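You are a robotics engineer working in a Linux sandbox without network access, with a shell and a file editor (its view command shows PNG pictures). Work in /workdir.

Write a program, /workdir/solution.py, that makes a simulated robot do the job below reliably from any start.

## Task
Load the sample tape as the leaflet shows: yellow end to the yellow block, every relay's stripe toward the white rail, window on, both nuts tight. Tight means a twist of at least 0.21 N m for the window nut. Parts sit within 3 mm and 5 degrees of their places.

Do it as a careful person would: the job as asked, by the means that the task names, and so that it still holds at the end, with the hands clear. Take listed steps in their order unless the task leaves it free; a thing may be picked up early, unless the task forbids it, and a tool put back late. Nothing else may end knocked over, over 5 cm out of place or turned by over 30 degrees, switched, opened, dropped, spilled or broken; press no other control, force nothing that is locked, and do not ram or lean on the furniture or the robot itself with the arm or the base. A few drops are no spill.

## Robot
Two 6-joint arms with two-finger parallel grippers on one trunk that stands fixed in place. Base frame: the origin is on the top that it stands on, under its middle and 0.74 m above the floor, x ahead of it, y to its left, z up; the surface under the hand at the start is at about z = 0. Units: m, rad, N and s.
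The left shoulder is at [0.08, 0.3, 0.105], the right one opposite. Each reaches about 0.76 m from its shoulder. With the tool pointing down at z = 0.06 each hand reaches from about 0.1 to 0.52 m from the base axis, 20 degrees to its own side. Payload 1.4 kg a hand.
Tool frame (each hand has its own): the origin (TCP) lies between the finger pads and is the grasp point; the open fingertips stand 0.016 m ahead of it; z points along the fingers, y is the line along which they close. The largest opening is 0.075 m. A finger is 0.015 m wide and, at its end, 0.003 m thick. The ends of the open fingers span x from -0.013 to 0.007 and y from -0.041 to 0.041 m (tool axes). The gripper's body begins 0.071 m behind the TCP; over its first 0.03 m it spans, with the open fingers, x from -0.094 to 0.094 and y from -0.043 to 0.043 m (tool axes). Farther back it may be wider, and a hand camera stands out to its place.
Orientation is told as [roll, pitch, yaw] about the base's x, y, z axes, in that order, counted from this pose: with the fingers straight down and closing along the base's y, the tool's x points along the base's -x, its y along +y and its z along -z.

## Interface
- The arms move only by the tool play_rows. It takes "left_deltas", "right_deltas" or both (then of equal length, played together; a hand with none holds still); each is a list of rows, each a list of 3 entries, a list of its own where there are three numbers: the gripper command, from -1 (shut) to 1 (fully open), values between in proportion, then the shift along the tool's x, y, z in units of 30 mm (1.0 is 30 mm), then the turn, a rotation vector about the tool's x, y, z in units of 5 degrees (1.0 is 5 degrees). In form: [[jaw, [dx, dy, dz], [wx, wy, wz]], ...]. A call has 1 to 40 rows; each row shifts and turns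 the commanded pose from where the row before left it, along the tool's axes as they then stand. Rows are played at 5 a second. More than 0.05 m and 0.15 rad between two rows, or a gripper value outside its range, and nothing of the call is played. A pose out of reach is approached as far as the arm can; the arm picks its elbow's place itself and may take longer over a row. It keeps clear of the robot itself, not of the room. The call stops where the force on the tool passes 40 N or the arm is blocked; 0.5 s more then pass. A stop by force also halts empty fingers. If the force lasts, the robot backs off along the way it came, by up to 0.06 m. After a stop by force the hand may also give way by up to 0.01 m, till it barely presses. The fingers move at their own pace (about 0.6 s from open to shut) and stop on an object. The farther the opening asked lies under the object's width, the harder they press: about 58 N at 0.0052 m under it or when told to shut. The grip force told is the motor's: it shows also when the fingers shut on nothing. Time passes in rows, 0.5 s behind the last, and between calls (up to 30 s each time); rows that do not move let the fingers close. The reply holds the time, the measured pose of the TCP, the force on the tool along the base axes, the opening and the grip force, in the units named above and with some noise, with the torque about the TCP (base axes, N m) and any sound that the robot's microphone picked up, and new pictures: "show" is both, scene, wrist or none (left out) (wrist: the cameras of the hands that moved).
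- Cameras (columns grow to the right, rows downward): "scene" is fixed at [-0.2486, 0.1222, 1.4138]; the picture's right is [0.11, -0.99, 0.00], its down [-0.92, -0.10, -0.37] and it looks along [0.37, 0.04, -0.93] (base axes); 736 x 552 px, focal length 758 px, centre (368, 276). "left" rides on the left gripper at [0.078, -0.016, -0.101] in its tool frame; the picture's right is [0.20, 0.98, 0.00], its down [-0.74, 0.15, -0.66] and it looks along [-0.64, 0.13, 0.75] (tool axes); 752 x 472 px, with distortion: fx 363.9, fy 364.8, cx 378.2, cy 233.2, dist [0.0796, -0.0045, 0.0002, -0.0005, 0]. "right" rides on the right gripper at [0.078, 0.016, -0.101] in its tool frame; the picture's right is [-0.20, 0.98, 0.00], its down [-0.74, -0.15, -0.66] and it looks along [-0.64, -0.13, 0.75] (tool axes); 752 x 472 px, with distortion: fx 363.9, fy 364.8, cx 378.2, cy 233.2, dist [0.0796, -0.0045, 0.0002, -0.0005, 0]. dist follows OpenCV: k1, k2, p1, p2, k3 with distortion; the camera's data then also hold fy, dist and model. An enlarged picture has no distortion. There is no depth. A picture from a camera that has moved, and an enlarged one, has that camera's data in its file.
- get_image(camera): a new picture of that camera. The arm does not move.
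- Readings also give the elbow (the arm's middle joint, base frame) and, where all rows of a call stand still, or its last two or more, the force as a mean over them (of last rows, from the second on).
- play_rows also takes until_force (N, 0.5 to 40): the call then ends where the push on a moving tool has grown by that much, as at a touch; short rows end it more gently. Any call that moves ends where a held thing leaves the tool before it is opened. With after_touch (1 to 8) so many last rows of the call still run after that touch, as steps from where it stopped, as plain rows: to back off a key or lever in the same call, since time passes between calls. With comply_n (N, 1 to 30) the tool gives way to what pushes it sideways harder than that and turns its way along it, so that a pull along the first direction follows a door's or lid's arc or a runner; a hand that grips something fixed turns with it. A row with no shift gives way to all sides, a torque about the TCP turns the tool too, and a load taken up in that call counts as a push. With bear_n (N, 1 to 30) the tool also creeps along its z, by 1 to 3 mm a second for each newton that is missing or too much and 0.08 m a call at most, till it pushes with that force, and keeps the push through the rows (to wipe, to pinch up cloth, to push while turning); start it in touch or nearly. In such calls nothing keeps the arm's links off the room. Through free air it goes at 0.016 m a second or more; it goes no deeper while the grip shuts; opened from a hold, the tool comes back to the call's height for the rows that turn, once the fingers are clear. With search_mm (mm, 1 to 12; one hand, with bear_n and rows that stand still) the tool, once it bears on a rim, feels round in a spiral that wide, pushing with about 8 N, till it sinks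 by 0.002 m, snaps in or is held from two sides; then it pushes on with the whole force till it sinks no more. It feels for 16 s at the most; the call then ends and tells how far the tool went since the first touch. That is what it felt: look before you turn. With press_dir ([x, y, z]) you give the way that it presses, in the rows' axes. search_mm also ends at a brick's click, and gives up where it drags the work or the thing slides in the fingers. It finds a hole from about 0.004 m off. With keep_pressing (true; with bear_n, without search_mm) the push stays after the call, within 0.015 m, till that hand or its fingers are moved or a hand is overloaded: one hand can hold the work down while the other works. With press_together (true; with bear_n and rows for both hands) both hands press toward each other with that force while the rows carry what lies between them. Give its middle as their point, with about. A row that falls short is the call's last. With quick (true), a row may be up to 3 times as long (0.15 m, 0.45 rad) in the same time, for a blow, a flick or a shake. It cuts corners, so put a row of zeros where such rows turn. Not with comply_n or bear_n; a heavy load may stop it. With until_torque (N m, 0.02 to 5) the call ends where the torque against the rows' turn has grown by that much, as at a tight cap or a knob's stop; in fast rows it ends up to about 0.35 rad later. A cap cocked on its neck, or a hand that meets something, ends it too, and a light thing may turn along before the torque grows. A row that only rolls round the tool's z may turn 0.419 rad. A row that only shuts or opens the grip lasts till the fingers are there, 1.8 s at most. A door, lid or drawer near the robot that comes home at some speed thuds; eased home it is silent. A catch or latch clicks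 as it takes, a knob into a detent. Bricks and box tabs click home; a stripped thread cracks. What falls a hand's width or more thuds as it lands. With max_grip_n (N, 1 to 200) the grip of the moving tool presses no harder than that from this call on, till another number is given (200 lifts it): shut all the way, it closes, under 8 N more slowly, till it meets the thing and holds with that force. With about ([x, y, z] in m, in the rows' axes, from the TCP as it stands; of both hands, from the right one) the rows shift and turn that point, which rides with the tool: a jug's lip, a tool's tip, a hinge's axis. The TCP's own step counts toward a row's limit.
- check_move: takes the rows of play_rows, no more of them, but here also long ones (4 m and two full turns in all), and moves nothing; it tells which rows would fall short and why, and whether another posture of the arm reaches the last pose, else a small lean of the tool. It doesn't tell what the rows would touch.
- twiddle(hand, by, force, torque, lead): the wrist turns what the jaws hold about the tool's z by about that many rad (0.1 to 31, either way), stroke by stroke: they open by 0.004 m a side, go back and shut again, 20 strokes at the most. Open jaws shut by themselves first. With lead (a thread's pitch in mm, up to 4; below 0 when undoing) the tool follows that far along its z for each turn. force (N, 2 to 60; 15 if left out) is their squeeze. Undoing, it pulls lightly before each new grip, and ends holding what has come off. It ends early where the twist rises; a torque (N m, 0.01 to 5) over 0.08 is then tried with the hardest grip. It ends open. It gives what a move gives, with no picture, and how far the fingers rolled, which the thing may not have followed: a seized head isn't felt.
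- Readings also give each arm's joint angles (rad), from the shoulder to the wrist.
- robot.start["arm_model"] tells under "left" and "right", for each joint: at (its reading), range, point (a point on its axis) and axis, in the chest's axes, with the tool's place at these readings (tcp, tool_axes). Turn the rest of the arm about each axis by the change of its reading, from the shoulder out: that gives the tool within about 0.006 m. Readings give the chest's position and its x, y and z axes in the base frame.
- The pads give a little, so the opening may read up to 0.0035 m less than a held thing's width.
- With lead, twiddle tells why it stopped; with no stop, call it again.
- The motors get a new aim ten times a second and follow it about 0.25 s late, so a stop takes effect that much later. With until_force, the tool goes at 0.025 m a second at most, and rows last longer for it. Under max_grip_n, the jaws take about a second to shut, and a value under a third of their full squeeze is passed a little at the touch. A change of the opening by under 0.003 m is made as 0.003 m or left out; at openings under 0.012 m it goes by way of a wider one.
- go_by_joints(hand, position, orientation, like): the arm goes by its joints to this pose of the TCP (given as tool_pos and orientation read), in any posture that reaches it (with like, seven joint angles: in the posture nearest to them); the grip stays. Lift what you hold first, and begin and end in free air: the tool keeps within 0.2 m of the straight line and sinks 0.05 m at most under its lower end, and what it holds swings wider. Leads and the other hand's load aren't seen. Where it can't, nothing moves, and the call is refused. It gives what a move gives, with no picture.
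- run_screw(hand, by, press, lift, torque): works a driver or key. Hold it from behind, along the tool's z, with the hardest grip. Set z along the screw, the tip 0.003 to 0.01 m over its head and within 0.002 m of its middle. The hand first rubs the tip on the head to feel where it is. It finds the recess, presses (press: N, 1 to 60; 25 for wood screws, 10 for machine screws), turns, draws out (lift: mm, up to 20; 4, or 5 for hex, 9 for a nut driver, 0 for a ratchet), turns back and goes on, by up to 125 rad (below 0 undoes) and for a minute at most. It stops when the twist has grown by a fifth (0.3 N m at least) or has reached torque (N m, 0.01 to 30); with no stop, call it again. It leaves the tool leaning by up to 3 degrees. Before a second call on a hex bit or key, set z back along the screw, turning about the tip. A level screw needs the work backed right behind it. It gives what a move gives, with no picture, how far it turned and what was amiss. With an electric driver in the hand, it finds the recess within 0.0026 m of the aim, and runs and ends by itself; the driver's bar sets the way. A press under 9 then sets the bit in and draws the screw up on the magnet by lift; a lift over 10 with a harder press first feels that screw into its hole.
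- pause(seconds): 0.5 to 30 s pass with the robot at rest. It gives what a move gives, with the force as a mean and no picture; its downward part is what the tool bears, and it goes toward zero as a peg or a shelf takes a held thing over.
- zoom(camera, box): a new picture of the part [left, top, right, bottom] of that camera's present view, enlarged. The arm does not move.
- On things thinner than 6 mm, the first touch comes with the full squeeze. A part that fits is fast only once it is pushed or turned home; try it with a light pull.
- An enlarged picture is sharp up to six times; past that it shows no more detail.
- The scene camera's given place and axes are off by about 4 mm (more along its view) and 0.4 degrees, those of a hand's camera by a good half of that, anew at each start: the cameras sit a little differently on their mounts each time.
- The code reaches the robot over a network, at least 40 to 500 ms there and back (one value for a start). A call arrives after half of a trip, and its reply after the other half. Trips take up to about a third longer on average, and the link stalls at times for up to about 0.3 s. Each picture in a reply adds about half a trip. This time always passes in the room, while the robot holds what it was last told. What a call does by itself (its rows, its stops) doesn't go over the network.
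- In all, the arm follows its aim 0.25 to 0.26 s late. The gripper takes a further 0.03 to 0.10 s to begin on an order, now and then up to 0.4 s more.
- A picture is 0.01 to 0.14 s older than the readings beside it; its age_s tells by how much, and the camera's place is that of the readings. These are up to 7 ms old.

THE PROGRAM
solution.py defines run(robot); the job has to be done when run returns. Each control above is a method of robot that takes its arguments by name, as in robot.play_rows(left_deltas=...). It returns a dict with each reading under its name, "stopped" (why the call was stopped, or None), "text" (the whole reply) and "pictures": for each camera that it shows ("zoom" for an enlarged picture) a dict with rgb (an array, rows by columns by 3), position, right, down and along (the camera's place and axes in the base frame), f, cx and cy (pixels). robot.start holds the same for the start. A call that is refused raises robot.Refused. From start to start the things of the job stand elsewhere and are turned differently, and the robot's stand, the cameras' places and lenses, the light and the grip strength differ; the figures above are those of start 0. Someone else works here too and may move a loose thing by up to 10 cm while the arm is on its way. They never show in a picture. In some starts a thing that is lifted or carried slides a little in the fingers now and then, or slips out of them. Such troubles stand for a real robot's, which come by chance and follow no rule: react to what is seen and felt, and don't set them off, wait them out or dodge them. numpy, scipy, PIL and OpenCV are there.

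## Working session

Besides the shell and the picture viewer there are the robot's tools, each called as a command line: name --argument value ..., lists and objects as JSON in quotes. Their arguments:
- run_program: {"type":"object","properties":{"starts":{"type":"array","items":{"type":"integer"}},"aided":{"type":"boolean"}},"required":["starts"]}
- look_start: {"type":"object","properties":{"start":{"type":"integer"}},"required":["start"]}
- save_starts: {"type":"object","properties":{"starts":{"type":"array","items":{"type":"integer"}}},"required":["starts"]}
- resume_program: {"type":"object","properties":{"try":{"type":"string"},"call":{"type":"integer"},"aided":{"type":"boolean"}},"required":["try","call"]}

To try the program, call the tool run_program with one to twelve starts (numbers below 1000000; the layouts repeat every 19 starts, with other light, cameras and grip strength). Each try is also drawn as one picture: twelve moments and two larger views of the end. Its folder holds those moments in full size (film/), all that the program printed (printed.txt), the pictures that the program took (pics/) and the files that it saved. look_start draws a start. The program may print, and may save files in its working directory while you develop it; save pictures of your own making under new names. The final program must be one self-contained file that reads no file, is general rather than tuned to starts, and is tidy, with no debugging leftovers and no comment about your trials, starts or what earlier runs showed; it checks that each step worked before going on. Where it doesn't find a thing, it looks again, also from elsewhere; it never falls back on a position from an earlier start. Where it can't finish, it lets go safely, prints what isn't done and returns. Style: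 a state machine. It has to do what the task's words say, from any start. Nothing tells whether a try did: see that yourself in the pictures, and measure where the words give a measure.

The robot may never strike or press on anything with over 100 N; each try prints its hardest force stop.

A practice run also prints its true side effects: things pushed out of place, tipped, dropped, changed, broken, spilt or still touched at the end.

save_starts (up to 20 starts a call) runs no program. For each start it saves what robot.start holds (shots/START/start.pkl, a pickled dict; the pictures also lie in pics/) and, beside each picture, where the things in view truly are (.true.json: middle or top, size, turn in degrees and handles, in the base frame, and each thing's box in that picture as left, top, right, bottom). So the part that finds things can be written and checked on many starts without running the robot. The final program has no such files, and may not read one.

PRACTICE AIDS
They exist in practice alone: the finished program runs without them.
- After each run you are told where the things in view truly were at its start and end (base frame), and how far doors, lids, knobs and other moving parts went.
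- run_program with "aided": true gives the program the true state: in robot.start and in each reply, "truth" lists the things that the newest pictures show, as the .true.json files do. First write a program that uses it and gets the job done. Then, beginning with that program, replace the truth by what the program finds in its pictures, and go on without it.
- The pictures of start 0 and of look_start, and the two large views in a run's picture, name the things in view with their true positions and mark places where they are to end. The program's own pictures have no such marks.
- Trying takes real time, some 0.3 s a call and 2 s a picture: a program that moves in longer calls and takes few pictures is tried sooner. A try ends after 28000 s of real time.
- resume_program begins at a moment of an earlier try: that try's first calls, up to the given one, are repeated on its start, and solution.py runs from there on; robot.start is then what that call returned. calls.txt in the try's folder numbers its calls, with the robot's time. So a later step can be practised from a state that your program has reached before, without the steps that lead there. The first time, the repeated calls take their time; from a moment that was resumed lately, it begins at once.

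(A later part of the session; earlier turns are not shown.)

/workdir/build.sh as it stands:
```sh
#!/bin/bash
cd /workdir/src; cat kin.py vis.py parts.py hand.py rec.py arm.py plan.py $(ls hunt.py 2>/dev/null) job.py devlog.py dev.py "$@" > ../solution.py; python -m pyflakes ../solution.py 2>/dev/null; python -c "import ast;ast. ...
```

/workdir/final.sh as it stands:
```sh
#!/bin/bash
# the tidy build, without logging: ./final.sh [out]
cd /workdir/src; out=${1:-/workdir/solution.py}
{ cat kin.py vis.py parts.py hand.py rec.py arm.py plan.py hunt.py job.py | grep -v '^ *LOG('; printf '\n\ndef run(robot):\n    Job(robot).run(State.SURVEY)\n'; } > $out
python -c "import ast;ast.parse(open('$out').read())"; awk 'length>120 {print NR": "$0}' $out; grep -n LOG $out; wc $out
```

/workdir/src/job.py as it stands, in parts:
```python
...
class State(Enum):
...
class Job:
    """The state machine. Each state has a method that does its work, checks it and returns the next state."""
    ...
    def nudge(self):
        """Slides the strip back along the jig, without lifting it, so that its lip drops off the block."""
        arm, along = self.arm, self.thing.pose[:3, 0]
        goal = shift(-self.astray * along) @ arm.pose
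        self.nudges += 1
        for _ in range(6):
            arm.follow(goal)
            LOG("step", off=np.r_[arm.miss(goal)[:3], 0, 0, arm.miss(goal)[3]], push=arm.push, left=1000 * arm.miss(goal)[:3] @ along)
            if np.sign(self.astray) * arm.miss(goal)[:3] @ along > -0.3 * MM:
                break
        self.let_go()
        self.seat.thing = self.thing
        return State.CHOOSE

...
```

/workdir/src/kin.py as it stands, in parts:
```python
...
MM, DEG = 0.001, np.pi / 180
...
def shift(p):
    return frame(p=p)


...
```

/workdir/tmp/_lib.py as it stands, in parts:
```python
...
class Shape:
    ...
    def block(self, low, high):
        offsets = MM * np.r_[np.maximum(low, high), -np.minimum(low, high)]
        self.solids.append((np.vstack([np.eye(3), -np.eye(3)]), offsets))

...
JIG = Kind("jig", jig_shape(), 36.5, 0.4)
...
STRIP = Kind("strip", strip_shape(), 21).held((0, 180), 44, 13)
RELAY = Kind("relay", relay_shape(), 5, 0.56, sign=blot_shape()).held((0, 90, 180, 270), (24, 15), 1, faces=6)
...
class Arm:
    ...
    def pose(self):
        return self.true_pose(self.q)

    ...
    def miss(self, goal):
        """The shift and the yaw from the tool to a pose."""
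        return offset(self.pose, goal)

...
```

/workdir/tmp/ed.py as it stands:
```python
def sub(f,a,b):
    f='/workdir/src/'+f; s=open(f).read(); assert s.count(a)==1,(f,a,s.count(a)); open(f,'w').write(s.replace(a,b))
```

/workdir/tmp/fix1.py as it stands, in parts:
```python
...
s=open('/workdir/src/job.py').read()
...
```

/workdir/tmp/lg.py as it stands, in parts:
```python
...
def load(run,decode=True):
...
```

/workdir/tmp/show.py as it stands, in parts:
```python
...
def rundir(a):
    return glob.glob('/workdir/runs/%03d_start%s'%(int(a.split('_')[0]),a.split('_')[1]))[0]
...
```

```bash
cd /workdir/tmp && cat > nud.py <<'E'
from show import *
for a in sys.argv[1:]:
    print(a); line=''
    for name,kw,r in load(rundir(a)):
        if name!='note': continue
        if kw['what']=='state' and kw['name']=='insert': print(line); line='#%d'%kw['call']
        if kw['what']=='fit' and 'astray' in kw and kw['kind']=='STRIP': line+=' [%.1f old %.1f]'%(kw['astray'],kw['off'][0]*1000)
        if kw['what']=='step' and 'left' in kw: line+=' %.1f/z%.1f/%.0fN'%(kw['left'],kw['off'][2]*1000,kw['push'])
        if kw['what']=='trouble': line+=' TROUBLE '+kw['text'][:40]
    print(line)
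E
python3 nud.py 37_130 37_107
```

```text
37_130
 TROUBLE this grip does not reach the place of th TROUBLE left arm: stopped in row 21 (left hand):
#112 [4.8 old 6.2] -3.7/z-0.3/4N -1.8/z-0.6/3N -0.9/z-0.3/5N -0.9/z-0.3/3N -1.0/z-0.4/3N 0.5/z-0.5/3N [0.0 old -0.0]
#167 [-2.8 old -2.2] 1.1/z-0.3/0N 1.0/z-0.2/1N 1.0/z-0.2/0N -0.6/z-0.0/1N [0.2 old 0.4]
#219 [1.8 old 1.5] -1.7/z-0.1/3N -0.4/z-0.4/3N -0.3/z-0.3/3N -0.3/z-0.3/4N -0.2/z-0.3/2N [0.8 old 2.7] [0.9 old 0.9]
#275 [-5.3 old -5.0] 2.2/z0.0/2N 2.1/z0.0/2N -0.6/z0.3/3N [0.1 old 0.3]
#325 [5.7 old 6.1] -3.7/z-0.3/-0N -0.5/z-0.0/1N -0.1/z-0.4/0N [3.0 old 3.3] -2.6/z0.0/4N -1.8/z0.1/4N -1.7/z0.1/2N -1.3/z0.0/3N -0.5/z0.1/2N 0.5/z0.1/2N [-0.2 old -0.3]
37_107

#93 [3.9 old 4.1] -2.9/z-0.1/5N -1.9/z-0.2/4N -0.3/z-0.2/4N -0.2/z-0.3/4N [2.2 old 2.1] -2.0/z-0.2/4N -1.1/z-0.2/4N -0.6/z-0.2/4N -0.0/z-0.1/3N [1.5 old 1.6] -1.4/z-0.1/3N -1.0/z0.1/3N -0.9/z0.1/3N -0.1/z0.1/3N [1.1 old 1.3]
#177 [-1.3 old -1.4] 1.0/z-0.0/2N 0.4/z-0.2/1N 0.4/z-0.2/2N -0.9/z0.1/2N [0.2 old 0.6]
#228 [2.5 old 2.4] -1.9/z-0.1/2N -1.2/z-0.1/3N -1.1/z-0.0/3N -0.8/z-0.1/2N -0.1/z-0.0/1N [0.0 old 0.7]
#280 [-6.0 old -6.3] 1.7/z-0.1/1N 0.6/z-0.2/1N 0.5/z-0.2/2N -0.0/z-0.1/0N [-0.5 old -0.3]
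#331 [6.7 old 7.1] -5.0/z-0.4/3N 0.1/z-0.6/3N [2.2 old 2.1] -1.8/z-0.2/4N -1.0/z-0.4/3N -0.6/z-0.3/4N -0.6/z-0.4/4N -0.2/z-0.4/3N [1.5 old 1.5] -1.4/z-0.0/3N -0.4/z-0.1/3N -0.9/z-0.1/3N -0.3/z-0.1/4N -0.3/z-0.1/4N 0.1/z0.0/3N [0.0 old 1.0]
```

```bash
cd /workdir/tmp && python3 show.py 37_130 76 112 | grep -v -e found -e step | cut -c1-190
```

```text
77 168s gauge seen=True score=0.71 off[-0.4 0.0 -0.9|-0.3 -0.2 0.4]
77 168s calibrate n=25 rms=1.03 worst=2.97 (276 78 0 y-91 t0)
77 168s calibrate n=25 rms=1.03 worst=2.97 (276 78 0 y-91 t0)
77 168s  take_stock
77 168s leaflet scores=[0.79, 0.58, 0.59] (505 76 -1 y-92 t0)
77 168s  choose
77 168s  inspect
79 202s  STRIP (263 418 7 y-97 t1) score=0.88 inspect
79 202s  approach
79 202s plan left choice=(0, 0, 1) cost=1.07 rest=None
81 204s  STRIP (263 418 7 y-97 t1) score=0.86 approach
81 204s  grasp
86 210s closed opening=42.9 width=44.0 off[0.6 0.9 -0.9|0.4 -0.4 -0.1]
88 212s  STRIP (260 417 39 y-97 t1) score=0.80 held off[0.4 0.1 -0.7|0.5 -0.6 0.0]
88 212s  bring
88 212s trouble this grip does not reach the place of the strip
88 212s  recover
88 212s  put_aside
89 213s  set_down
   #90 play_rows stopped in row 21 (left hand): the held thing left the tool; the commanded pose is now the measured one left joints allow a turn about the tool's z of: [2.793, -1.571] | sto
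90 218s trouble left arm: stopped in row 21 (left hand): the held thing left the tool; the commanded pose is now the measured one
90 218s  recover
91 219s  search
98 225s  inspect
100 231s  STRIP (331 280 15 y4 t12) score=0.62 inspect
100 231s  approach
100 231s plan left choice=(0, 0, 0) cost=0.19 rest=None
102 234s  STRIP (333 273 23 y4 t9) score=0.87 approach
102 234s  grasp
107 240s closed opening=42.9 width=44.0 off[-0.8 0.0 -1.0|0.2 0.6 -0.2]
109 242s  STRIP (331 274 53 y4 t9) score=0.84 held off[-0.6 0.1 -0.8|0.1 0.3 -0.1]
109 242s  bring
111 246s  STRIP (326 75 71 y-91 t1) score=0.94 held off[-0.6 0.1 -0.7|0.1 0.4 -0.1]
112 246s  JIG (275 77 -0 y-92 t0) score=0.59 wide
112 246s  insert
```

```bash
cd /workdir/tmp && python3 - <<'E'
from ed import sub
sub('job.py','''        """Slides the strip back along the jig, without lifting it, so that its lip drops off the block."""
        arm, along = self.arm, self.thing.pose[:3, 0]
        goal = shift(-self.astray * along) @ arm.pose
''','''        """Slides the strip, without lifting it, till its lip is off the one block and stops at the other."""
        arm, back = self.arm, -np.sign(self.astray) * self.thing.pose[:3, 0]
        goal = shift((abs(self.astray) + MM) * back) @ arm.pose
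''')
sub('job.py','left=1000 * arm.miss(goal)[:3] @ along','left=1000 * arm.miss(goal)[:3] @ back')
sub('job.py','if np.sign(self.astray) * arm.miss(goal)[:3] @ along > -0.3 * MM:','if arm.miss(goal)[:3] @ back < 0.3 * MM:')
E
cat > ../src/x11.py <<'E'


# dev: misplace the strip on purpose, and have it nudged with relays in it
_errors = [3.5, -2.0, 2.0, -5.0]
_fakes = {3: 2.0, 6: -2.0}
_over, _check, _lengthwise = Job.over, Job.check, lengthwise
def over(self, height):
    return shift(_errors[0] * MM * self.jig.pose[:3, 0]) @ _over(self, height) if _errors else _over(self, height)
def check(self):
    global lengthwise
    count = sum(s.kind is RELAY and s.thing is not None for s in self.seats)
    lengthwise = _lengthwise
    if self.seat.kind is STRIP and count in _fakes:
        fake = _fakes.pop(count); lengthwise = lambda *a: fake * MM; print("forced a nudge with", count, "relays in")
    state = _check(self)
    if self.seat.done and _errors:
        print("placed off by", _errors.pop(0), "nudges", self.nudges)
        self.nudges, self.seat.patience = 0, 120
        if not _errors: return state
        self.jig.kind = JIG
        self.room.things.append(self.thing); self.seat.done, self.seat.thing = False, None
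        return State.APPROACH
    return state
Job.over, Job.check = over, check
E
cd ..; ./build.sh x2.py x11.py
```

```text
(no output)
```

run_program --starts '[107,117]' --aided false

```text
start 107: the program ran to its end; ended at 1458 s after 1026 calls; force stops 0; side effects: none; picture: runs/038_start107/film.png
truly, at the start (base frame, m): tape jig middle [0.319, 0.144, 0.029], turned -91.0 degrees; carrier strip middle [0.239, 0.466, 0.019], turned -13.0 degrees; relay middle [0.199, 0.018, 0.009], turned 146.0 degrees; relay middle [0.238, -0.133, 0.017], turned -53.0 degrees; relay middle [0.412, -0.315, 0.017], turned -164.0 degrees; relay middle [0.285, -0.279, 0.017], turned -6.0 degrees; relay middle [0.421, 0.016, 0.009], turned 169.0 degrees; relay middle [0.355, -0.147, 0.017], turned -96.0 degrees; relay middle [0.355, -0.213, 0.017], turned -168.0 degrees; relay middle [0.623, -0.185, 0.009], turned 149.0 degrees; jig window middle [0.434, 0.331, 0.021], turned -85.0 degrees; window nut middle [0.532, -0.169, 0.009], turned -69.0 degrees; window nut middle [0.178, -0.149, 0.009], turned -4.0 degrees; relay kit board middle [0.345, -0.18, 0.004], turned -90.0 degrees; window kit board middle [0.346, 0.448, 0.004], turned -90.0 degrees; leaflet middle [0.598, 0.165, 0.133], turned -87.0 degrees
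truly, at the end (base frame, m): tape jig middle [0.319, 0.144, 0.029], turned -91.0 degrees; carrier strip middle [0.318, 0.143, 0.027], turned -91.0 degrees; relay middle [0.32, 0.204, 0.027], turned -91.0 degrees; relay middle [0.319, 0.179, 0.027], turned -91.0 degrees; relay middle [0.317, 0.059, 0.027], turned -91.0 degrees; relay middle [0.317, 0.107, 0.027], turned -91.0 degrees; relay middle [0.32, 0.228, 0.027], turned -90.0 degrees; relay middle [0.319, 0.155, 0.027], turned -91.0 degrees; relay middle [0.318, 0.131, 0.027], turned -92.0 degrees; relay middle [0.317, 0.084, 0.027], turned -91.0 degrees; jig window middle [0.318, 0.144, 0.05], turned -91.0 degrees; window nut middle [0.316, 0.022, 0.051], turned -46.0 degrees; window nut middle [0.321, 0.266, 0.051], turned -136.0 degrees; window kit board middle [0.346, 0.448, 0.004], turned -90.0 degrees; relay kit board middle [0.345, -0.18, 0.004], turned -90.0 degrees; leaflet middle [0.598, 0.165, 0.133], turned -87.0 degrees
placed off by 3.5 nudges 1
placed off by -2.0 nudges 1
placed off by 2.0 nudges 0
placed off by -5.0 nudges 1
forced a nudge with 3 relays in
forced a nudge with 6 relays in
The tape is loaded, the window is on and both nuts are tight.

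start 117: the program ran to its end; ended at 1434 s after 1009 calls; force stops 0; side effects: none; picture: runs/038_start117/film.png
truly, at the start (base frame, m): tape jig middle [0.262, 0.131, 0.029], turned -108.0 degrees; carrier strip middle [0.434, 0.533, 0.019], turned -97.0 degrees; relay middle [0.384, 0.251, 0.009], turned -75.0 degrees; relay middle [0.189, -0.231, 0.013], turned 88.0 degrees; relay middle [0.474, -0.166, 0.013], turned -122.0 degrees; relay middle [0.267, -0.272, 0.017], turned -8.0 degrees; relay middle [0.385, -0.082, 0.017], turned 120.0 degrees; relay middle [0.342, -0.143, 0.017], turned -98.0 degrees; relay middle [0.34, -0.209, 0.017], turned -170.0 degrees; relay middle [0.209, -0.124, 0.017], turned -90.0 degrees; jig window middle [0.187, 0.464, 0.018], turned 85.0 degrees; window nut middle [0.462, 0.084, 0.009], turned -47.0 degrees; window nut middle [0.248, -0.323, 0.012], turned 100.0 degrees; relay kit board middle [0.331, -0.175, 0.004], turned -92.0 degrees; window kit board middle [0.341, 0.474, 0.004], turned -88.0 degrees; leaflet middle [0.605, 0.097, 0.133], turned -90.0 degrees
truly, at the end (base frame, m): tape jig middle [0.262, 0.131, 0.029], turned -108.0 degrees; carrier strip middle [0.262, 0.131, 0.027], turned -108.0 degrees; relay middle [0.287, 0.211, 0.027], turned -107.0 degrees; relay middle [0.244, 0.074, 0.027], turned -108.0 degrees; relay middle [0.251, 0.097, 0.027], turned -108.0 degrees; relay middle [0.236, 0.051, 0.027], turned -108.0 degrees; relay middle [0.281, 0.188, 0.027], turned -107.0 degrees; relay middle [0.266, 0.142, 0.027], turned -108.0 degrees; relay middle [0.258, 0.12, 0.027], turned -107.0 degrees; relay middle [0.273, 0.166, 0.027], turned -108.0 degrees; jig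 window middle [0.262, 0.131, 0.05], turned -108.0 degrees; window nut middle [0.3, 0.247, 0.051], turned 127.0 degrees; window nut middle [0.225, 0.015, 0.051], turned -21.0 degrees; window kit board middle [0.341, 0.474, 0.004], turned -88.0 degrees; relay kit board middle [0.331, -0.175, 0.004], turned -92.0 degrees; anti-static t-shirt middle [0.602, 0.573, 0.044], its own corners (two of the hem, then the upper outer ends) [[0.508, 0.564, 0.004], [0.613, 0.592, 0.002], [0.521, 0.443, 0.012], [0.532, 0.632, 0.001]], the middle of its top edge [0.712, 0.54, 0.005], 12% lying open
placed off by 3.5 nudges 1
placed off by -2.0 nudges 1
placed off by 2.0 nudges 1
placed off by -5.0 nudges 1
forced a nudge with 3 relays in
forced a nudge with 6 relays in
Trying again after this: right arm: stopped in row 3 (right hand): the held thing left the tool; the commanded pose is now the measured one
Trying again after this: left arm: stopped in row 27 (left hand): the held thing left the tool; the commanded pose is now the measured one
The tape is loaded, the window is on and both nuts are tight.
```

```bash
cd /workdir/tmp && python3 nud.py 38_107 38_117 | cut -c1-260; python3 - <<'E'
from show import *
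for a in ('38_107','38_117'):
    L=load(rundir(a)); tw=[]
    print(a,[ (kw['what'],{k:(np.round(v,2).tolist()) for k,v in kw.items() if k not in('what','time','call')}) for n,kw,r in L if n=='note' and kw['what'] in('pull','pulls')][:8])
    print(sorted({kw['what'] for n,kw,r in L if n=='note'}))
E
```

```text
38_107

#93 [3.8 old 3.9] 2.9/z-0.1/3N 0.1/z-0.1/2N [1.1 old 1.3]
#145 [-3.1 old -3.0] 2.2/z0.2/1N 0.3/z-0.0/2N 0.3/z-0.0/2N 0.3/z-0.0/1N 0.2/z-0.1/0N [0.2 old 0.9]
#197 [1.0 old 1.2]
#231 [-6.0 old -6.2] 2.0/z-0.2/2N -0.2/z-0.1/1N [0.4 old 0.5]
#314 [0.5 old 0.6]
#350 [0.3 old 0.5]
#391 [2.0 old 0.5] 2.4/z-0.4/4N 1.5/z-0.4/3N 0.5/z-0.1/3N 0.4/z-0.1/4N -0.0/z-0.2/3N [-0.6 old -0.3]
#452 [-0.6 old -0.6]
#493 [-0.2 old -0.3]
#533 [-2.0 old -0.5] 2.6/z0.0/2N 1.4/z-0.0/3N 1.3/z-0.0/2N 1.1/z-0.0/2N 1.0/z-0.1/2N 1.0/z-0.0/1N [0.4 old 1.1]
#639 [0.7 old 0.6]
#677 [0.4 old 0.4]
#715
#752
#885
38_117

#94 [3.9 old 2.1] 3.7/z-0.2/4N 1.9/z-0.2/3N -0.2/z0.4/4N [-0.5 old 0.2]
#145 [-2.6 old -2.7] 2.3/z-0.1/2N 0.7/z-0.1/-0N 0.3/z-0.1/1N -0.7/z0.5/0N [-0.1 old 0.8]
#198 [1.4 old 2.1] 1.4/z-0.1/4N 0.4/z-0.3/4N 0.5/z-0.2/5N 0.2/z-0.2/5N [1.0 old 0.2]
#249 [-5.5 old -5.2] 3.4/z-0.2/2N 1.2/z-0.0/0N -0.9/z-0.2/0N [0.4 old 0.2]
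#303 [0.2 old 0.5]
#343 [1.1 old -0.4]
#381 [2.0 old 0.7] 1.4/z-0.1/3N 1.2/z-0.1/3N 1.2/z-0.1/3N 1.0/z-0.1/3N 0.9/z-0.1/5N 1.0/z-0.1/4N [-0.1 old -0.7]
#443 [-0.4 old 1.0]
#481 [-0.1 old 0.1]
#534 [-2.0 old 0.6] 1.6/z-0.2/2N 1.5/z-0.2/2N 1.4/z-0.3/1N 0.4/z-0.1/1N 0.3/z-0.1/3N 0.1/z-0.2/2N [0.3 old 0.2]
#623 [0.5 old 1.1] TROUBLE right arm: stopped in row 3 (right hand) [0.5 old 1.2]
#704 [0.6 old 0.8]
#746
#784 TROUBLE left arm: stopped in row 27 (left hand):
#908
38_107 [('pull', {'twists': [0.13, 0.43, 0.29, 0.25, 0.34, 0.31, 0.37, 0.38, 0.48, 0.43]}), ('pull', {'twists': [0.15, 0.3, 0.31, 0.29, 0.41, 0.34, 0.46, 0.32, 0.33, 0.31, 0.13, 0.26, 0.32, 0.31]}), ('pull', {'twists': [0.12, 0.32, 0.32, 0.33, 0.35, 0.41, 0.45, 0.41, 0.41, 0.3, 0.32, 0.2, 0.34, 0.36]}), ('pull', {'twists': [0.17, 0.43, 0.35, 0.32, 0.36, 0.36, 0.39, 0.4, 0.4, 0.36, 0.36, 0.24, 0.3, 0.21]})]
['calibrate', 'closed', 'fit', 'found', 'gauge', 'leaflet', 'miss', 'mount', 'picture', 'plan', 'pull', 'rub', 'snapshot', 'state', 'step', 'stroke']
38_117 [('pull', {'twists': [0.14, 0.26, 0.34, 0.49, 0.38, 0.41, 0.48, 0.48]}), ('pull', {'twists': [0.17, 0.26, 0.32, 0.32, 0.34, 0.4, 0.41, 0.37, 0.49, 0.42]})]
['calibrate', 'closed', 'fit', 'found', 'gauge', 'leaflet', 'miss', 'mount', 'picture', 'plan', 'pull', 'range', 'rub', 'snapshot', 'state', 'step', 'stroke', 'trouble']
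```

```bash
cd /workdir && ./final.sh && python3 -m pyflakes solution.py; cp solution.py old/final_039.py; diff old/final_032.py solution.py
```

```text
 1970 12603 98958 /workdir/solution.py
6a7
>     GRASP -> NUDGE -> CHOOSE         when the check has found the strip's lip riding on one of the jig's blocks
794a796,804
> def lengthwise(picture, pose):
>     """How far a strip that lies in the jig is past its place, toward the black block. The jig is fitted level with it,
>     so that an error in height cannot pass for a shift."""
>     guesses = pose @ shift(np.outer(np.arange(-9, 10, 3), MM * EX) - (PLATE_TOP + 0.3 * MM) * EZ)
>     slack = (5 * MM, MM, 0.1 * MM, 0.05 * DEG, 0.05 * DEG, 0.5 * DEG)
>     fit = best_fit(picture, JIG, guesses, 1.5, [Thing(STRIP, pose)], slack=slack)
>     return (inverse(fit.pose) @ pose)[0, 3] * (fit.score > JIG.belief)
> 
> 
1397a1408
> LIP_PLAY, MOST_NUDGES = 0.0013, 5  # a strip that is farther along than that lies on a block and is slid back
1413a1425
>     NUDGE = auto()
1431a1444
>         self.astray, self.nudges = 0.0, 0  # how far the strip lies past its place, and how often it was slid back
1439c1452,1453
<             State.BRING: self.bring, State.INSERT: self.insert, State.CHECK: self.check, State.TIGHTEN: self.tighten,
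---
>             State.BRING: self.bring, State.INSERT: self.insert, State.NUDGE: self.nudge,
>             State.CHECK: self.check, State.TIGHTEN: self.tighten,
1686c1700
<         self.plan, self.missed, self.leads = None, [], []
---
>         self.plan, self.missed, self.leads, self.astray = None, [], [], 0.0
1745a1760,1761
>         if self.astray:
>             return State.NUDGE
1806a1823,1835
>     def nudge(self):
>         """Slides the strip, without lifting it, till its lip is off the one block and stops at the other."""
>         arm, back = self.arm, -np.sign(self.astray) * self.thing.pose[:3, 0]
>         goal = shift((abs(self.astray) + MM) * back) @ arm.pose
>         self.nudges += 1
>         for _ in range(6):
>             arm.follow(goal)
>             if arm.miss(goal)[:3] @ back < 0.3 * MM:
>                 break
>         self.let_go()
>         self.seat.thing = self.thing
>         return State.CHOOSE
> 
1818,1819c1847,1852
<             right_way = kind is not STRIP or yellow_ends(picture, fit.pose, others)[0] > 0.3
<             if fit.score > kind.belief and seat.holds(fit.pose) and right_way:
---
>             seen = fit.score > kind.belief and (kind is not STRIP or yellow_ends(picture, fit.pose, others)[0] > 0.3)
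>             astray = lengthwise(picture, fit.pose) if seen and kind is STRIP and self.nudges < MOST_NUDGES else 0.0
>             if abs(astray) > LIP_PLAY and seat.holds(fit.pose @ shift(-astray * EX)):
>                 thing.pose, self.astray = fit.pose, astray
>                 break
>             if seen and seat.holds(fit.pose):
1829a1863,1864
>         if self.astray:
>             return State.APPROACH
python3.13: No module named pyflakes
```

run_program --starts '[135,136,137,138,139,140]' --aided false

```text
start 135: the program ran to its end; ended at 1316 s after 827 calls; force stops 0; side effects: none; picture: runs/039_start135/film.png
truly, at the start (base frame, m): tape jig middle [0.29, 0.13, 0.029], turned -90.0 degrees; carrier strip middle [0.173, 0.416, 0.011], turned -81.0 degrees; relay middle [0.205, 0.115, 0.009], turned 68.0 degrees; relay middle [0.553, -0.238, 0.009], turned -26.0 degrees; relay middle [0.192, -0.248, 0.008], turned 40.0 degrees; relay middle [0.285, -0.279, 0.017], turned -6.0 degrees; relay middle [0.21, -0.018, 0.008], turned 85.0 degrees; relay middle [0.355, -0.147, 0.017], turned -96.0 degrees; relay middle [0.355, -0.213, 0.017], turned -168.0 degrees; relay middle [0.407, -0.305, 0.017], turned -134.0 degrees; jig window middle [0.389, 0.445, 0.021], turned -87.0 degrees; window nut middle [0.14, -0.135, 0.009], turned -60.0 degrees; window nut middle [0.297, -0.156, 0.017], turned -46.0 degrees; relay kit board middle [0.345, -0.18, 0.004], turned -90.0 degrees; window kit board middle [0.324, 0.465, 0.004], turned -77.0 degrees; leaflet middle [0.596, 0.118, 0.133], turned -90.0 degrees
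truly, at the end (base frame, m): tape jig middle [0.29, 0.13, 0.029], turned -90.0 degrees; carrier strip middle [0.29, 0.13, 0.027], turned -90.0 degrees; relay middle [0.29, 0.214, 0.027], turned -90.0 degrees; relay middle [0.29, 0.047, 0.027], turned -90.0 degrees; relay middle [0.289, 0.118, 0.027], turned -89.0 degrees; relay middle [0.289, 0.094, 0.027], turned -90.0 degrees; relay middle [0.289, 0.19, 0.027], turned -90.0 degrees; relay middle [0.289, 0.166, 0.027], turned -90.0 degrees; relay middle [0.29, 0.142, 0.027], turned -90.0 degrees; relay middle [0.289, 0.071, 0.027], turned -90.0 degrees; jig window middle [0.289, 0.13, 0.05], turned -90.0 degrees; window nut middle [0.29, 0.008, 0.051], turned 48.0 degrees; window nut middle [0.29, 0.252, 0.051], turned -120.0 degrees; window kit board middle [0.324, 0.465, 0.004], turned -77.0 degrees; relay kit board middle [0.345, -0.18, 0.004], turned -90.0 degrees; anti-static t-shirt middle [0.602, 0.573, 0.044], its own corners (two of the hem, then the upper outer ends) [[0.508, 0.564, 0.004], [0.613, 0.592, 0.002], [0.521, 0.443, 0.012], [0.532, 0.632, 0.001]], the middle of its top edge [0.712, 0.54, 0.005], 12% lying open
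The tape is loaded, the window is on and both nuts are tight.

start 136: the program ran to its end; ended at 1126 s after 763 calls; force stops 0; side effects: none; picture: runs/039_start136/film.png
truly, at the start (base frame, m): tape jig middle [0.262, 0.131, 0.029], turned -108.0 degrees; carrier strip middle [0.434, 0.533, 0.019], turned -97.0 degrees; relay middle [0.384, 0.251, 0.009], turned -75.0 degrees; relay middle [0.189, -0.231, 0.013], turned 88.0 degrees; relay middle [0.474, -0.166, 0.013], turned -122.0 degrees; relay middle [0.267, -0.272, 0.017], turned -8.0 degrees; relay middle [0.385, -0.082, 0.017], turned 120.0 degrees; relay middle [0.342, -0.143, 0.017], turned -98.0 degrees; relay middle [0.34, -0.209, 0.017], turned -170.0 degrees; relay middle [0.209, -0.124, 0.017], turned -90.0 degrees; jig window middle [0.187, 0.464, 0.018], turned 85.0 degrees; window nut middle [0.462, 0.084, 0.009], turned -47.0 degrees; window nut middle [0.248, -0.323, 0.012], turned 100.0 degrees; relay kit board middle [0.331, -0.175, 0.004], turned -92.0 degrees; window kit board middle [0.341, 0.474, 0.004], turned -88.0 degrees; leaflet middle [0.605, 0.097, 0.133], turned -90.0 degrees
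truly, at the end (base frame, m): tape jig middle [0.262, 0.131, 0.029], turned -108.0 degrees; carrier strip middle [0.263, 0.131, 0.027], turned -108.0 degrees; relay middle [0.289, 0.211, 0.027], turned -107.0 degrees; relay middle [0.244, 0.074, 0.027], turned -108.0 degrees; relay middle [0.252, 0.098, 0.027], turned -108.0 degrees; relay middle [0.237, 0.052, 0.027], turned -107.0 degrees; relay middle [0.282, 0.189, 0.027], turned -108.0 degrees; relay middle [0.267, 0.142, 0.027], turned -108.0 degrees; relay middle [0.26, 0.12, 0.027], turned -107.0 degrees; relay middle [0.273, 0.165, 0.027], turned -108.0 degrees; jig window middle [0.262, 0.131, 0.05], turned -108.0 degrees; window nut middle [0.3, 0.247, 0.051], turned -27.0 degrees; window nut middle [0.225, 0.015, 0.051], turned -22.0 degrees; window kit board middle [0.341, 0.474, 0.004], turned -88.0 degrees; relay kit board middle [0.331, -0.175, 0.004], turned -92.0 degrees; anti-static t-shirt middle [0.602, 0.573, 0.044], its own corners (two of the hem, then the upper outer ends) [[0.508, 0.564, 0.004], [0.613, 0.592, 0.002], [0.521, 0.443, 0.012], [0.532, 0.632, 0.001]], the middle of its top edge [0.712, 0.54, 0.005], 12% lying open
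The tape is loaded, the window is on and both nuts are tight.

start 137: the program ran to its end; ended at 1241 s after 835 calls; force stops 0; side effects: none; picture: runs/039_start137/film.png
truly, at the start (base frame, m): tape jig middle [0.29, 0.23, 0.029], turned -90.0 degrees; carrier strip middle [0.172, 0.461, 0.019], turned 164.0 degrees; relay middle [0.077, 0.05, 0.009], turned -128.0 degrees; relay middle [0.229, -0.106, 0.017], turned -108.0 degrees; relay middle [0.246, -0.043, 0.017], turned -180.0 degrees; relay middle [0.285, -0.179, 0.017], turned -6.0 degrees; relay middle [0.404, 0.331, 0.009], turned -21.0 degrees; relay middle [0.355, -0.047, 0.017], turned -96.0 degrees; relay middle [0.355, -0.113, 0.017], turned -168.0 degrees; relay middle [0.386, -0.208, 0.017], turned 59.0 degrees; jig window middle [0.399, 0.575, 0.021], turned -105.0 degrees; window nut middle [0.406, -0.087, 0.017], turned -147.0 degrees; window nut middle [0.59, -0.088, 0.009], turned 102.0 degrees; leaflet middle [0.601, 0.22, 0.133], turned -94.0 degrees; relay kit board middle [0.345, -0.08, 0.004], turned -90.0 degrees; window kit board middle [0.308, 0.559, 0.004], turned -96.0 degrees
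truly, at the end (base frame, m): tape jig middle [0.29, 0.23, 0.029], turned -90.0 degrees; carrier strip middle [0.29, 0.23, 0.027], turned -90.0 degrees; relay middle [0.29, 0.266, 0.027], turned -90.0 degrees; relay middle [0.289, 0.218, 0.027], turned -90.0 degrees; relay middle [0.29, 0.29, 0.027], turned -90.0 degrees; relay middle [0.29, 0.17, 0.027], turned -91.0 degrees; relay middle [0.29, 0.314, 0.027], turned -89.0 degrees; relay middle [0.291, 0.243, 0.027], turned -90.0 degrees; relay middle [0.29, 0.194, 0.027], turned -90.0 degrees; relay middle [0.29, 0.146, 0.027], turned -92.0 degrees; jig window middle [0.29, 0.23, 0.05], turned -90.0 degrees; window nut middle [0.29, 0.352, 0.051], turned 79.0 degrees; window nut middle [0.29, 0.108, 0.051], turned -35.0 degrees; window kit board middle [0.308, 0.559, 0.004], turned -96.0 degrees; leaflet middle [0.601, 0.22, 0.133], turned -94.0 degrees; relay kit board middle [0.345, -0.08, 0.004], turned -90.0 degrees
Trying again after this: left arm: stopped in row 4 (left hand): the held thing left the tool; the commanded pose is now the measured one
Trying again after this: left arm: stopped in row 4 (left hand): the held thing left the tool; the commanded pose is now the measured one
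The tape is loaded, the window is on and both nuts are tight.

start 138: the program ran to its end; ended at 1656 s after 824 calls; force stops 0; side effects: none; picture: runs/039_start138/film.png
truly, at the start (base frame, m): tape jig middle [0.28, 0.239, 0.029], turned -91.0 degrees; carrier strip middle [0.281, 0.516, 0.019], turned -107.0 degrees; relay middle [0.25, 0.059, 0.017], turned -93.0 degrees; relay middle [0.175, -0.208, 0.013], turned 73.0 degrees; relay middle [0.493, -0.209, 0.009], turned -26.0 degrees; relay middle [0.259, -0.178, 0.017], turned -9.0 degrees; relay middle [0.379, 0.18, 0.009], turned -95.0 degrees; relay middle [0.337, -0.05, 0.017], turned -99.0 degrees; relay middle [0.333, -0.116, 0.017], turned -171.0 degrees; relay middle [0.467, -0.034, 0.014], turned -54.0 degrees; jig window middle [0.424, 0.59, 0.021], turned -105.0 degrees; window nut middle [0.407, -0.236, 0.013], turned 159.0 degrees; window nut middle [0.335, -0.171, 0.017], turned -43.0 degrees; leaflet middle [0.604, 0.244, 0.133], turned -90.0 degrees; relay kit board middle [0.325, -0.083, 0.004], turned -93.0 degrees; window kit board middle [0.346, 0.542, 0.004], turned -91.0 degrees
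truly, at the end (base frame, m): tape jig middle [0.28, 0.239, 0.029], turned -91.0 degrees; carrier strip middle [0.28, 0.239, 0.027], turned -91.0 degrees; relay middle [0.281, 0.299, 0.027], turned -90.0 degrees; relay middle [0.279, 0.179, 0.027], turned -91.0 degrees; relay middle [0.279, 0.155, 0.027], turned -92.0 degrees; relay middle [0.28, 0.204, 0.027], turned -91.0 degrees; relay middle [0.282, 0.323, 0.027], turned -91.0 degrees; relay middle [0.28, 0.275, 0.027], turned -92.0 degrees; relay middle [0.28, 0.228, 0.027], turned -91.0 degrees; relay middle [0.28, 0.251, 0.027], turned -92.0 degrees; jig window middle [0.28, 0.24, 0.05], turned -91.0 degrees; window nut middle [0.278, 0.117, 0.051], turned -38.0 degrees; window nut middle [0.281, 0.361, 0.051], turned -85.0 degrees; window kit board middle [0.346, 0.542, 0.004], turned -91.0 degrees; leaflet middle [0.604, 0.244, 0.133], turned -90.0 degrees; relay kit board middle [0.325, -0.083, 0.004], turned -93.0 degrees
Trying again after this: this grip does not reach the place of relay 4
The tape is loaded, the window is on and both nuts are tight.

start 139: the program ran to its end; ended at 1105 s after 698 calls; force stops 0; side effects: none; picture: runs/039_start139/film.png
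truly, at the start (base frame, m): tape jig middle [0.296, 0.093, 0.029], turned -89.0 degrees; carrier strip middle [0.33, 0.499, 0.019], turned -53.0 degrees; relay middle [0.381, 0.154, 0.009], turned -24.0 degrees; relay middle [0.453, -0.247, 0.017], turned -3.0 degrees; relay middle [0.501, -0.272, 0.009], turned -60.0 degrees; relay middle [0.271, -0.328, 0.017], turned -7.0 degrees; relay middle [0.222, 0.112, 0.009], turned 9.0 degrees; relay middle [0.344, -0.197, 0.017], turned -97.0 degrees; relay middle [0.342, -0.263, 0.017], turned -169.0 degrees; jig window middle [0.2, 0.41, 0.019], turned -88.0 degrees; window nut middle [0.441, -0.344, 0.017], turned 40.0 degrees; window nut middle [0.176, -0.207, 0.009], turned -101.0 degrees; relay kit board middle [0.333, -0.23, 0.004], turned -91.0 degrees; window kit board middle [0.335, 0.414, 0.004], turned -86.0 degrees; leaflet middle [0.615, 0.078, 0.133], turned -90.0 degrees; anti-static t-shirt middle [0.602, 0.523, 0.044], its own corners (two of the hem, then the upper outer ends) [[0.508, 0.514, 0.004], [0.613, 0.542, 0.002], [0.521, 0.393, 0.012], [0.532, 0.582, 0.001]], the middle of its top edge [0.712, 0.49, 0.005], 12% lying open
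truly, at the end (base frame, m): tape jig middle [0.296, 0.093, 0.029], turned -89.0 degrees; carrier strip middle [0.296, 0.092, 0.027], turned -89.0 degrees; relay middle [0.295, 0.153, 0.027], turned -90.0 degrees; relay middle [0.296, 0.08, 0.027], turned -88.0 degrees; relay middle [0.297, 0.056, 0.027], turned -90.0 degrees; relay middle [0.297, 0.032, 0.027], turned -91.0 degrees; relay middle [0.295, 0.177, 0.027], turned -89.0 degrees; relay middle [0.296, 0.128, 0.027], turned -88.0 degrees; relay middle [0.296, 0.105, 0.027], turned -89.0 degrees; relay middle [0.298, 0.009, 0.027], turned -88.0 degrees; jig window middle [0.296, 0.092, 0.05], turned 91.0 degrees; window nut middle [0.298, -0.029, 0.051], turned -122.0 degrees; window nut middle [0.294, 0.215, 0.051], turned -170.0 degrees; window kit board middle [0.336, 0.414, 0.004], turned -86.0 degrees; relay kit board middle [0.333, -0.23, 0.004], turned -91.0 degrees; anti-static t-shirt middle [0.602, 0.523, 0.044], its own corners (two of the hem, then the upper outer ends) [[0.508, 0.514, 0.004], [0.613, 0.542, 0.002], [0.521, 0.393, 0.012], [0.532, 0.582, 0.001]], the middle of its top edge [0.712, 0.49, 0.005], 12% lying open
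The tape is loaded, the window is on and both nuts are tight.

start 140: the program ran to its end; ended at 1364 s after 724 calls; force stops 0; side effects: none; picture: runs/039_start140/film.png
truly, at the start (base frame, m): tape jig middle [0.271, 0.239, 0.029], turned -85.0 degrees; carrier strip middle [0.423, 0.483, 0.019], turned 83.0 degrees; relay middle [0.193, 0.016, 0.013], turned 134.0 degrees; relay middle [0.46, -0.05, 0.017], turned 101.0 degrees; relay middle [0.217, -0.089, 0.017], turned 119.0 degrees; relay middle [0.271, -0.174, 0.017], turned -7.0 degrees; relay middle [0.413, 0.027, 0.017], turned 53.0 degrees; relay middle [0.343, -0.043, 0.017], turned -97.0 degrees; relay middle [0.342, -0.109, 0.017], turned -169.0 degrees; relay middle [0.376, -0.249, 0.009], turned -137.0 degrees; jig window middle [0.34, 0.631, 0.021], turned 90.0 degrees; window nut middle [0.193, -0.174, 0.013], turned 118.0 degrees; window nut middle [0.257, -0.023, 0.017], turned -29.0 degrees; leaflet middle [0.59, 0.257, 0.133], turned -93.0 degrees; relay kit board middle [0.333, -0.076, 0.004], turned -91.0 degrees; window kit board middle [0.323, 0.559, 0.004], turned -90.0 degrees
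truly, at the end (base frame, m): tape jig middle [0.271, 0.239, 0.029], turned -85.0 degrees; carrier strip middle [0.271, 0.239, 0.027], turned -85.0 degrees; relay middle [0.264, 0.323, 0.027], turned -85.0 degrees; relay middle [0.272, 0.227, 0.027], turned -84.0 degrees; relay middle [0.269, 0.251, 0.027], turned -85.0 degrees; relay middle [0.276, 0.179, 0.027], turned -85.0 degrees; relay middle [0.265, 0.299, 0.027], turned -84.0 degrees; relay middle [0.268, 0.275, 0.027], turned -85.0 degrees; relay middle [0.274, 0.203, 0.027], turned -85.0 degrees; relay middle [0.278, 0.155, 0.027], turned -85.0 degrees; jig window middle [0.271, 0.239, 0.05], turned 95.0 degrees; window nut middle [0.282, 0.117, 0.051], turned 88.0 degrees; window kit board middle [0.323, 0.559, 0.004], turned -90.0 degrees; leaflet middle [0.59, 0.257, 0.133], turned -93.0 degrees; relay kit board middle [0.333, -0.076, 0.004], turned -91.0 degrees
The tape is loaded, the window is on and both nuts are tight.
```

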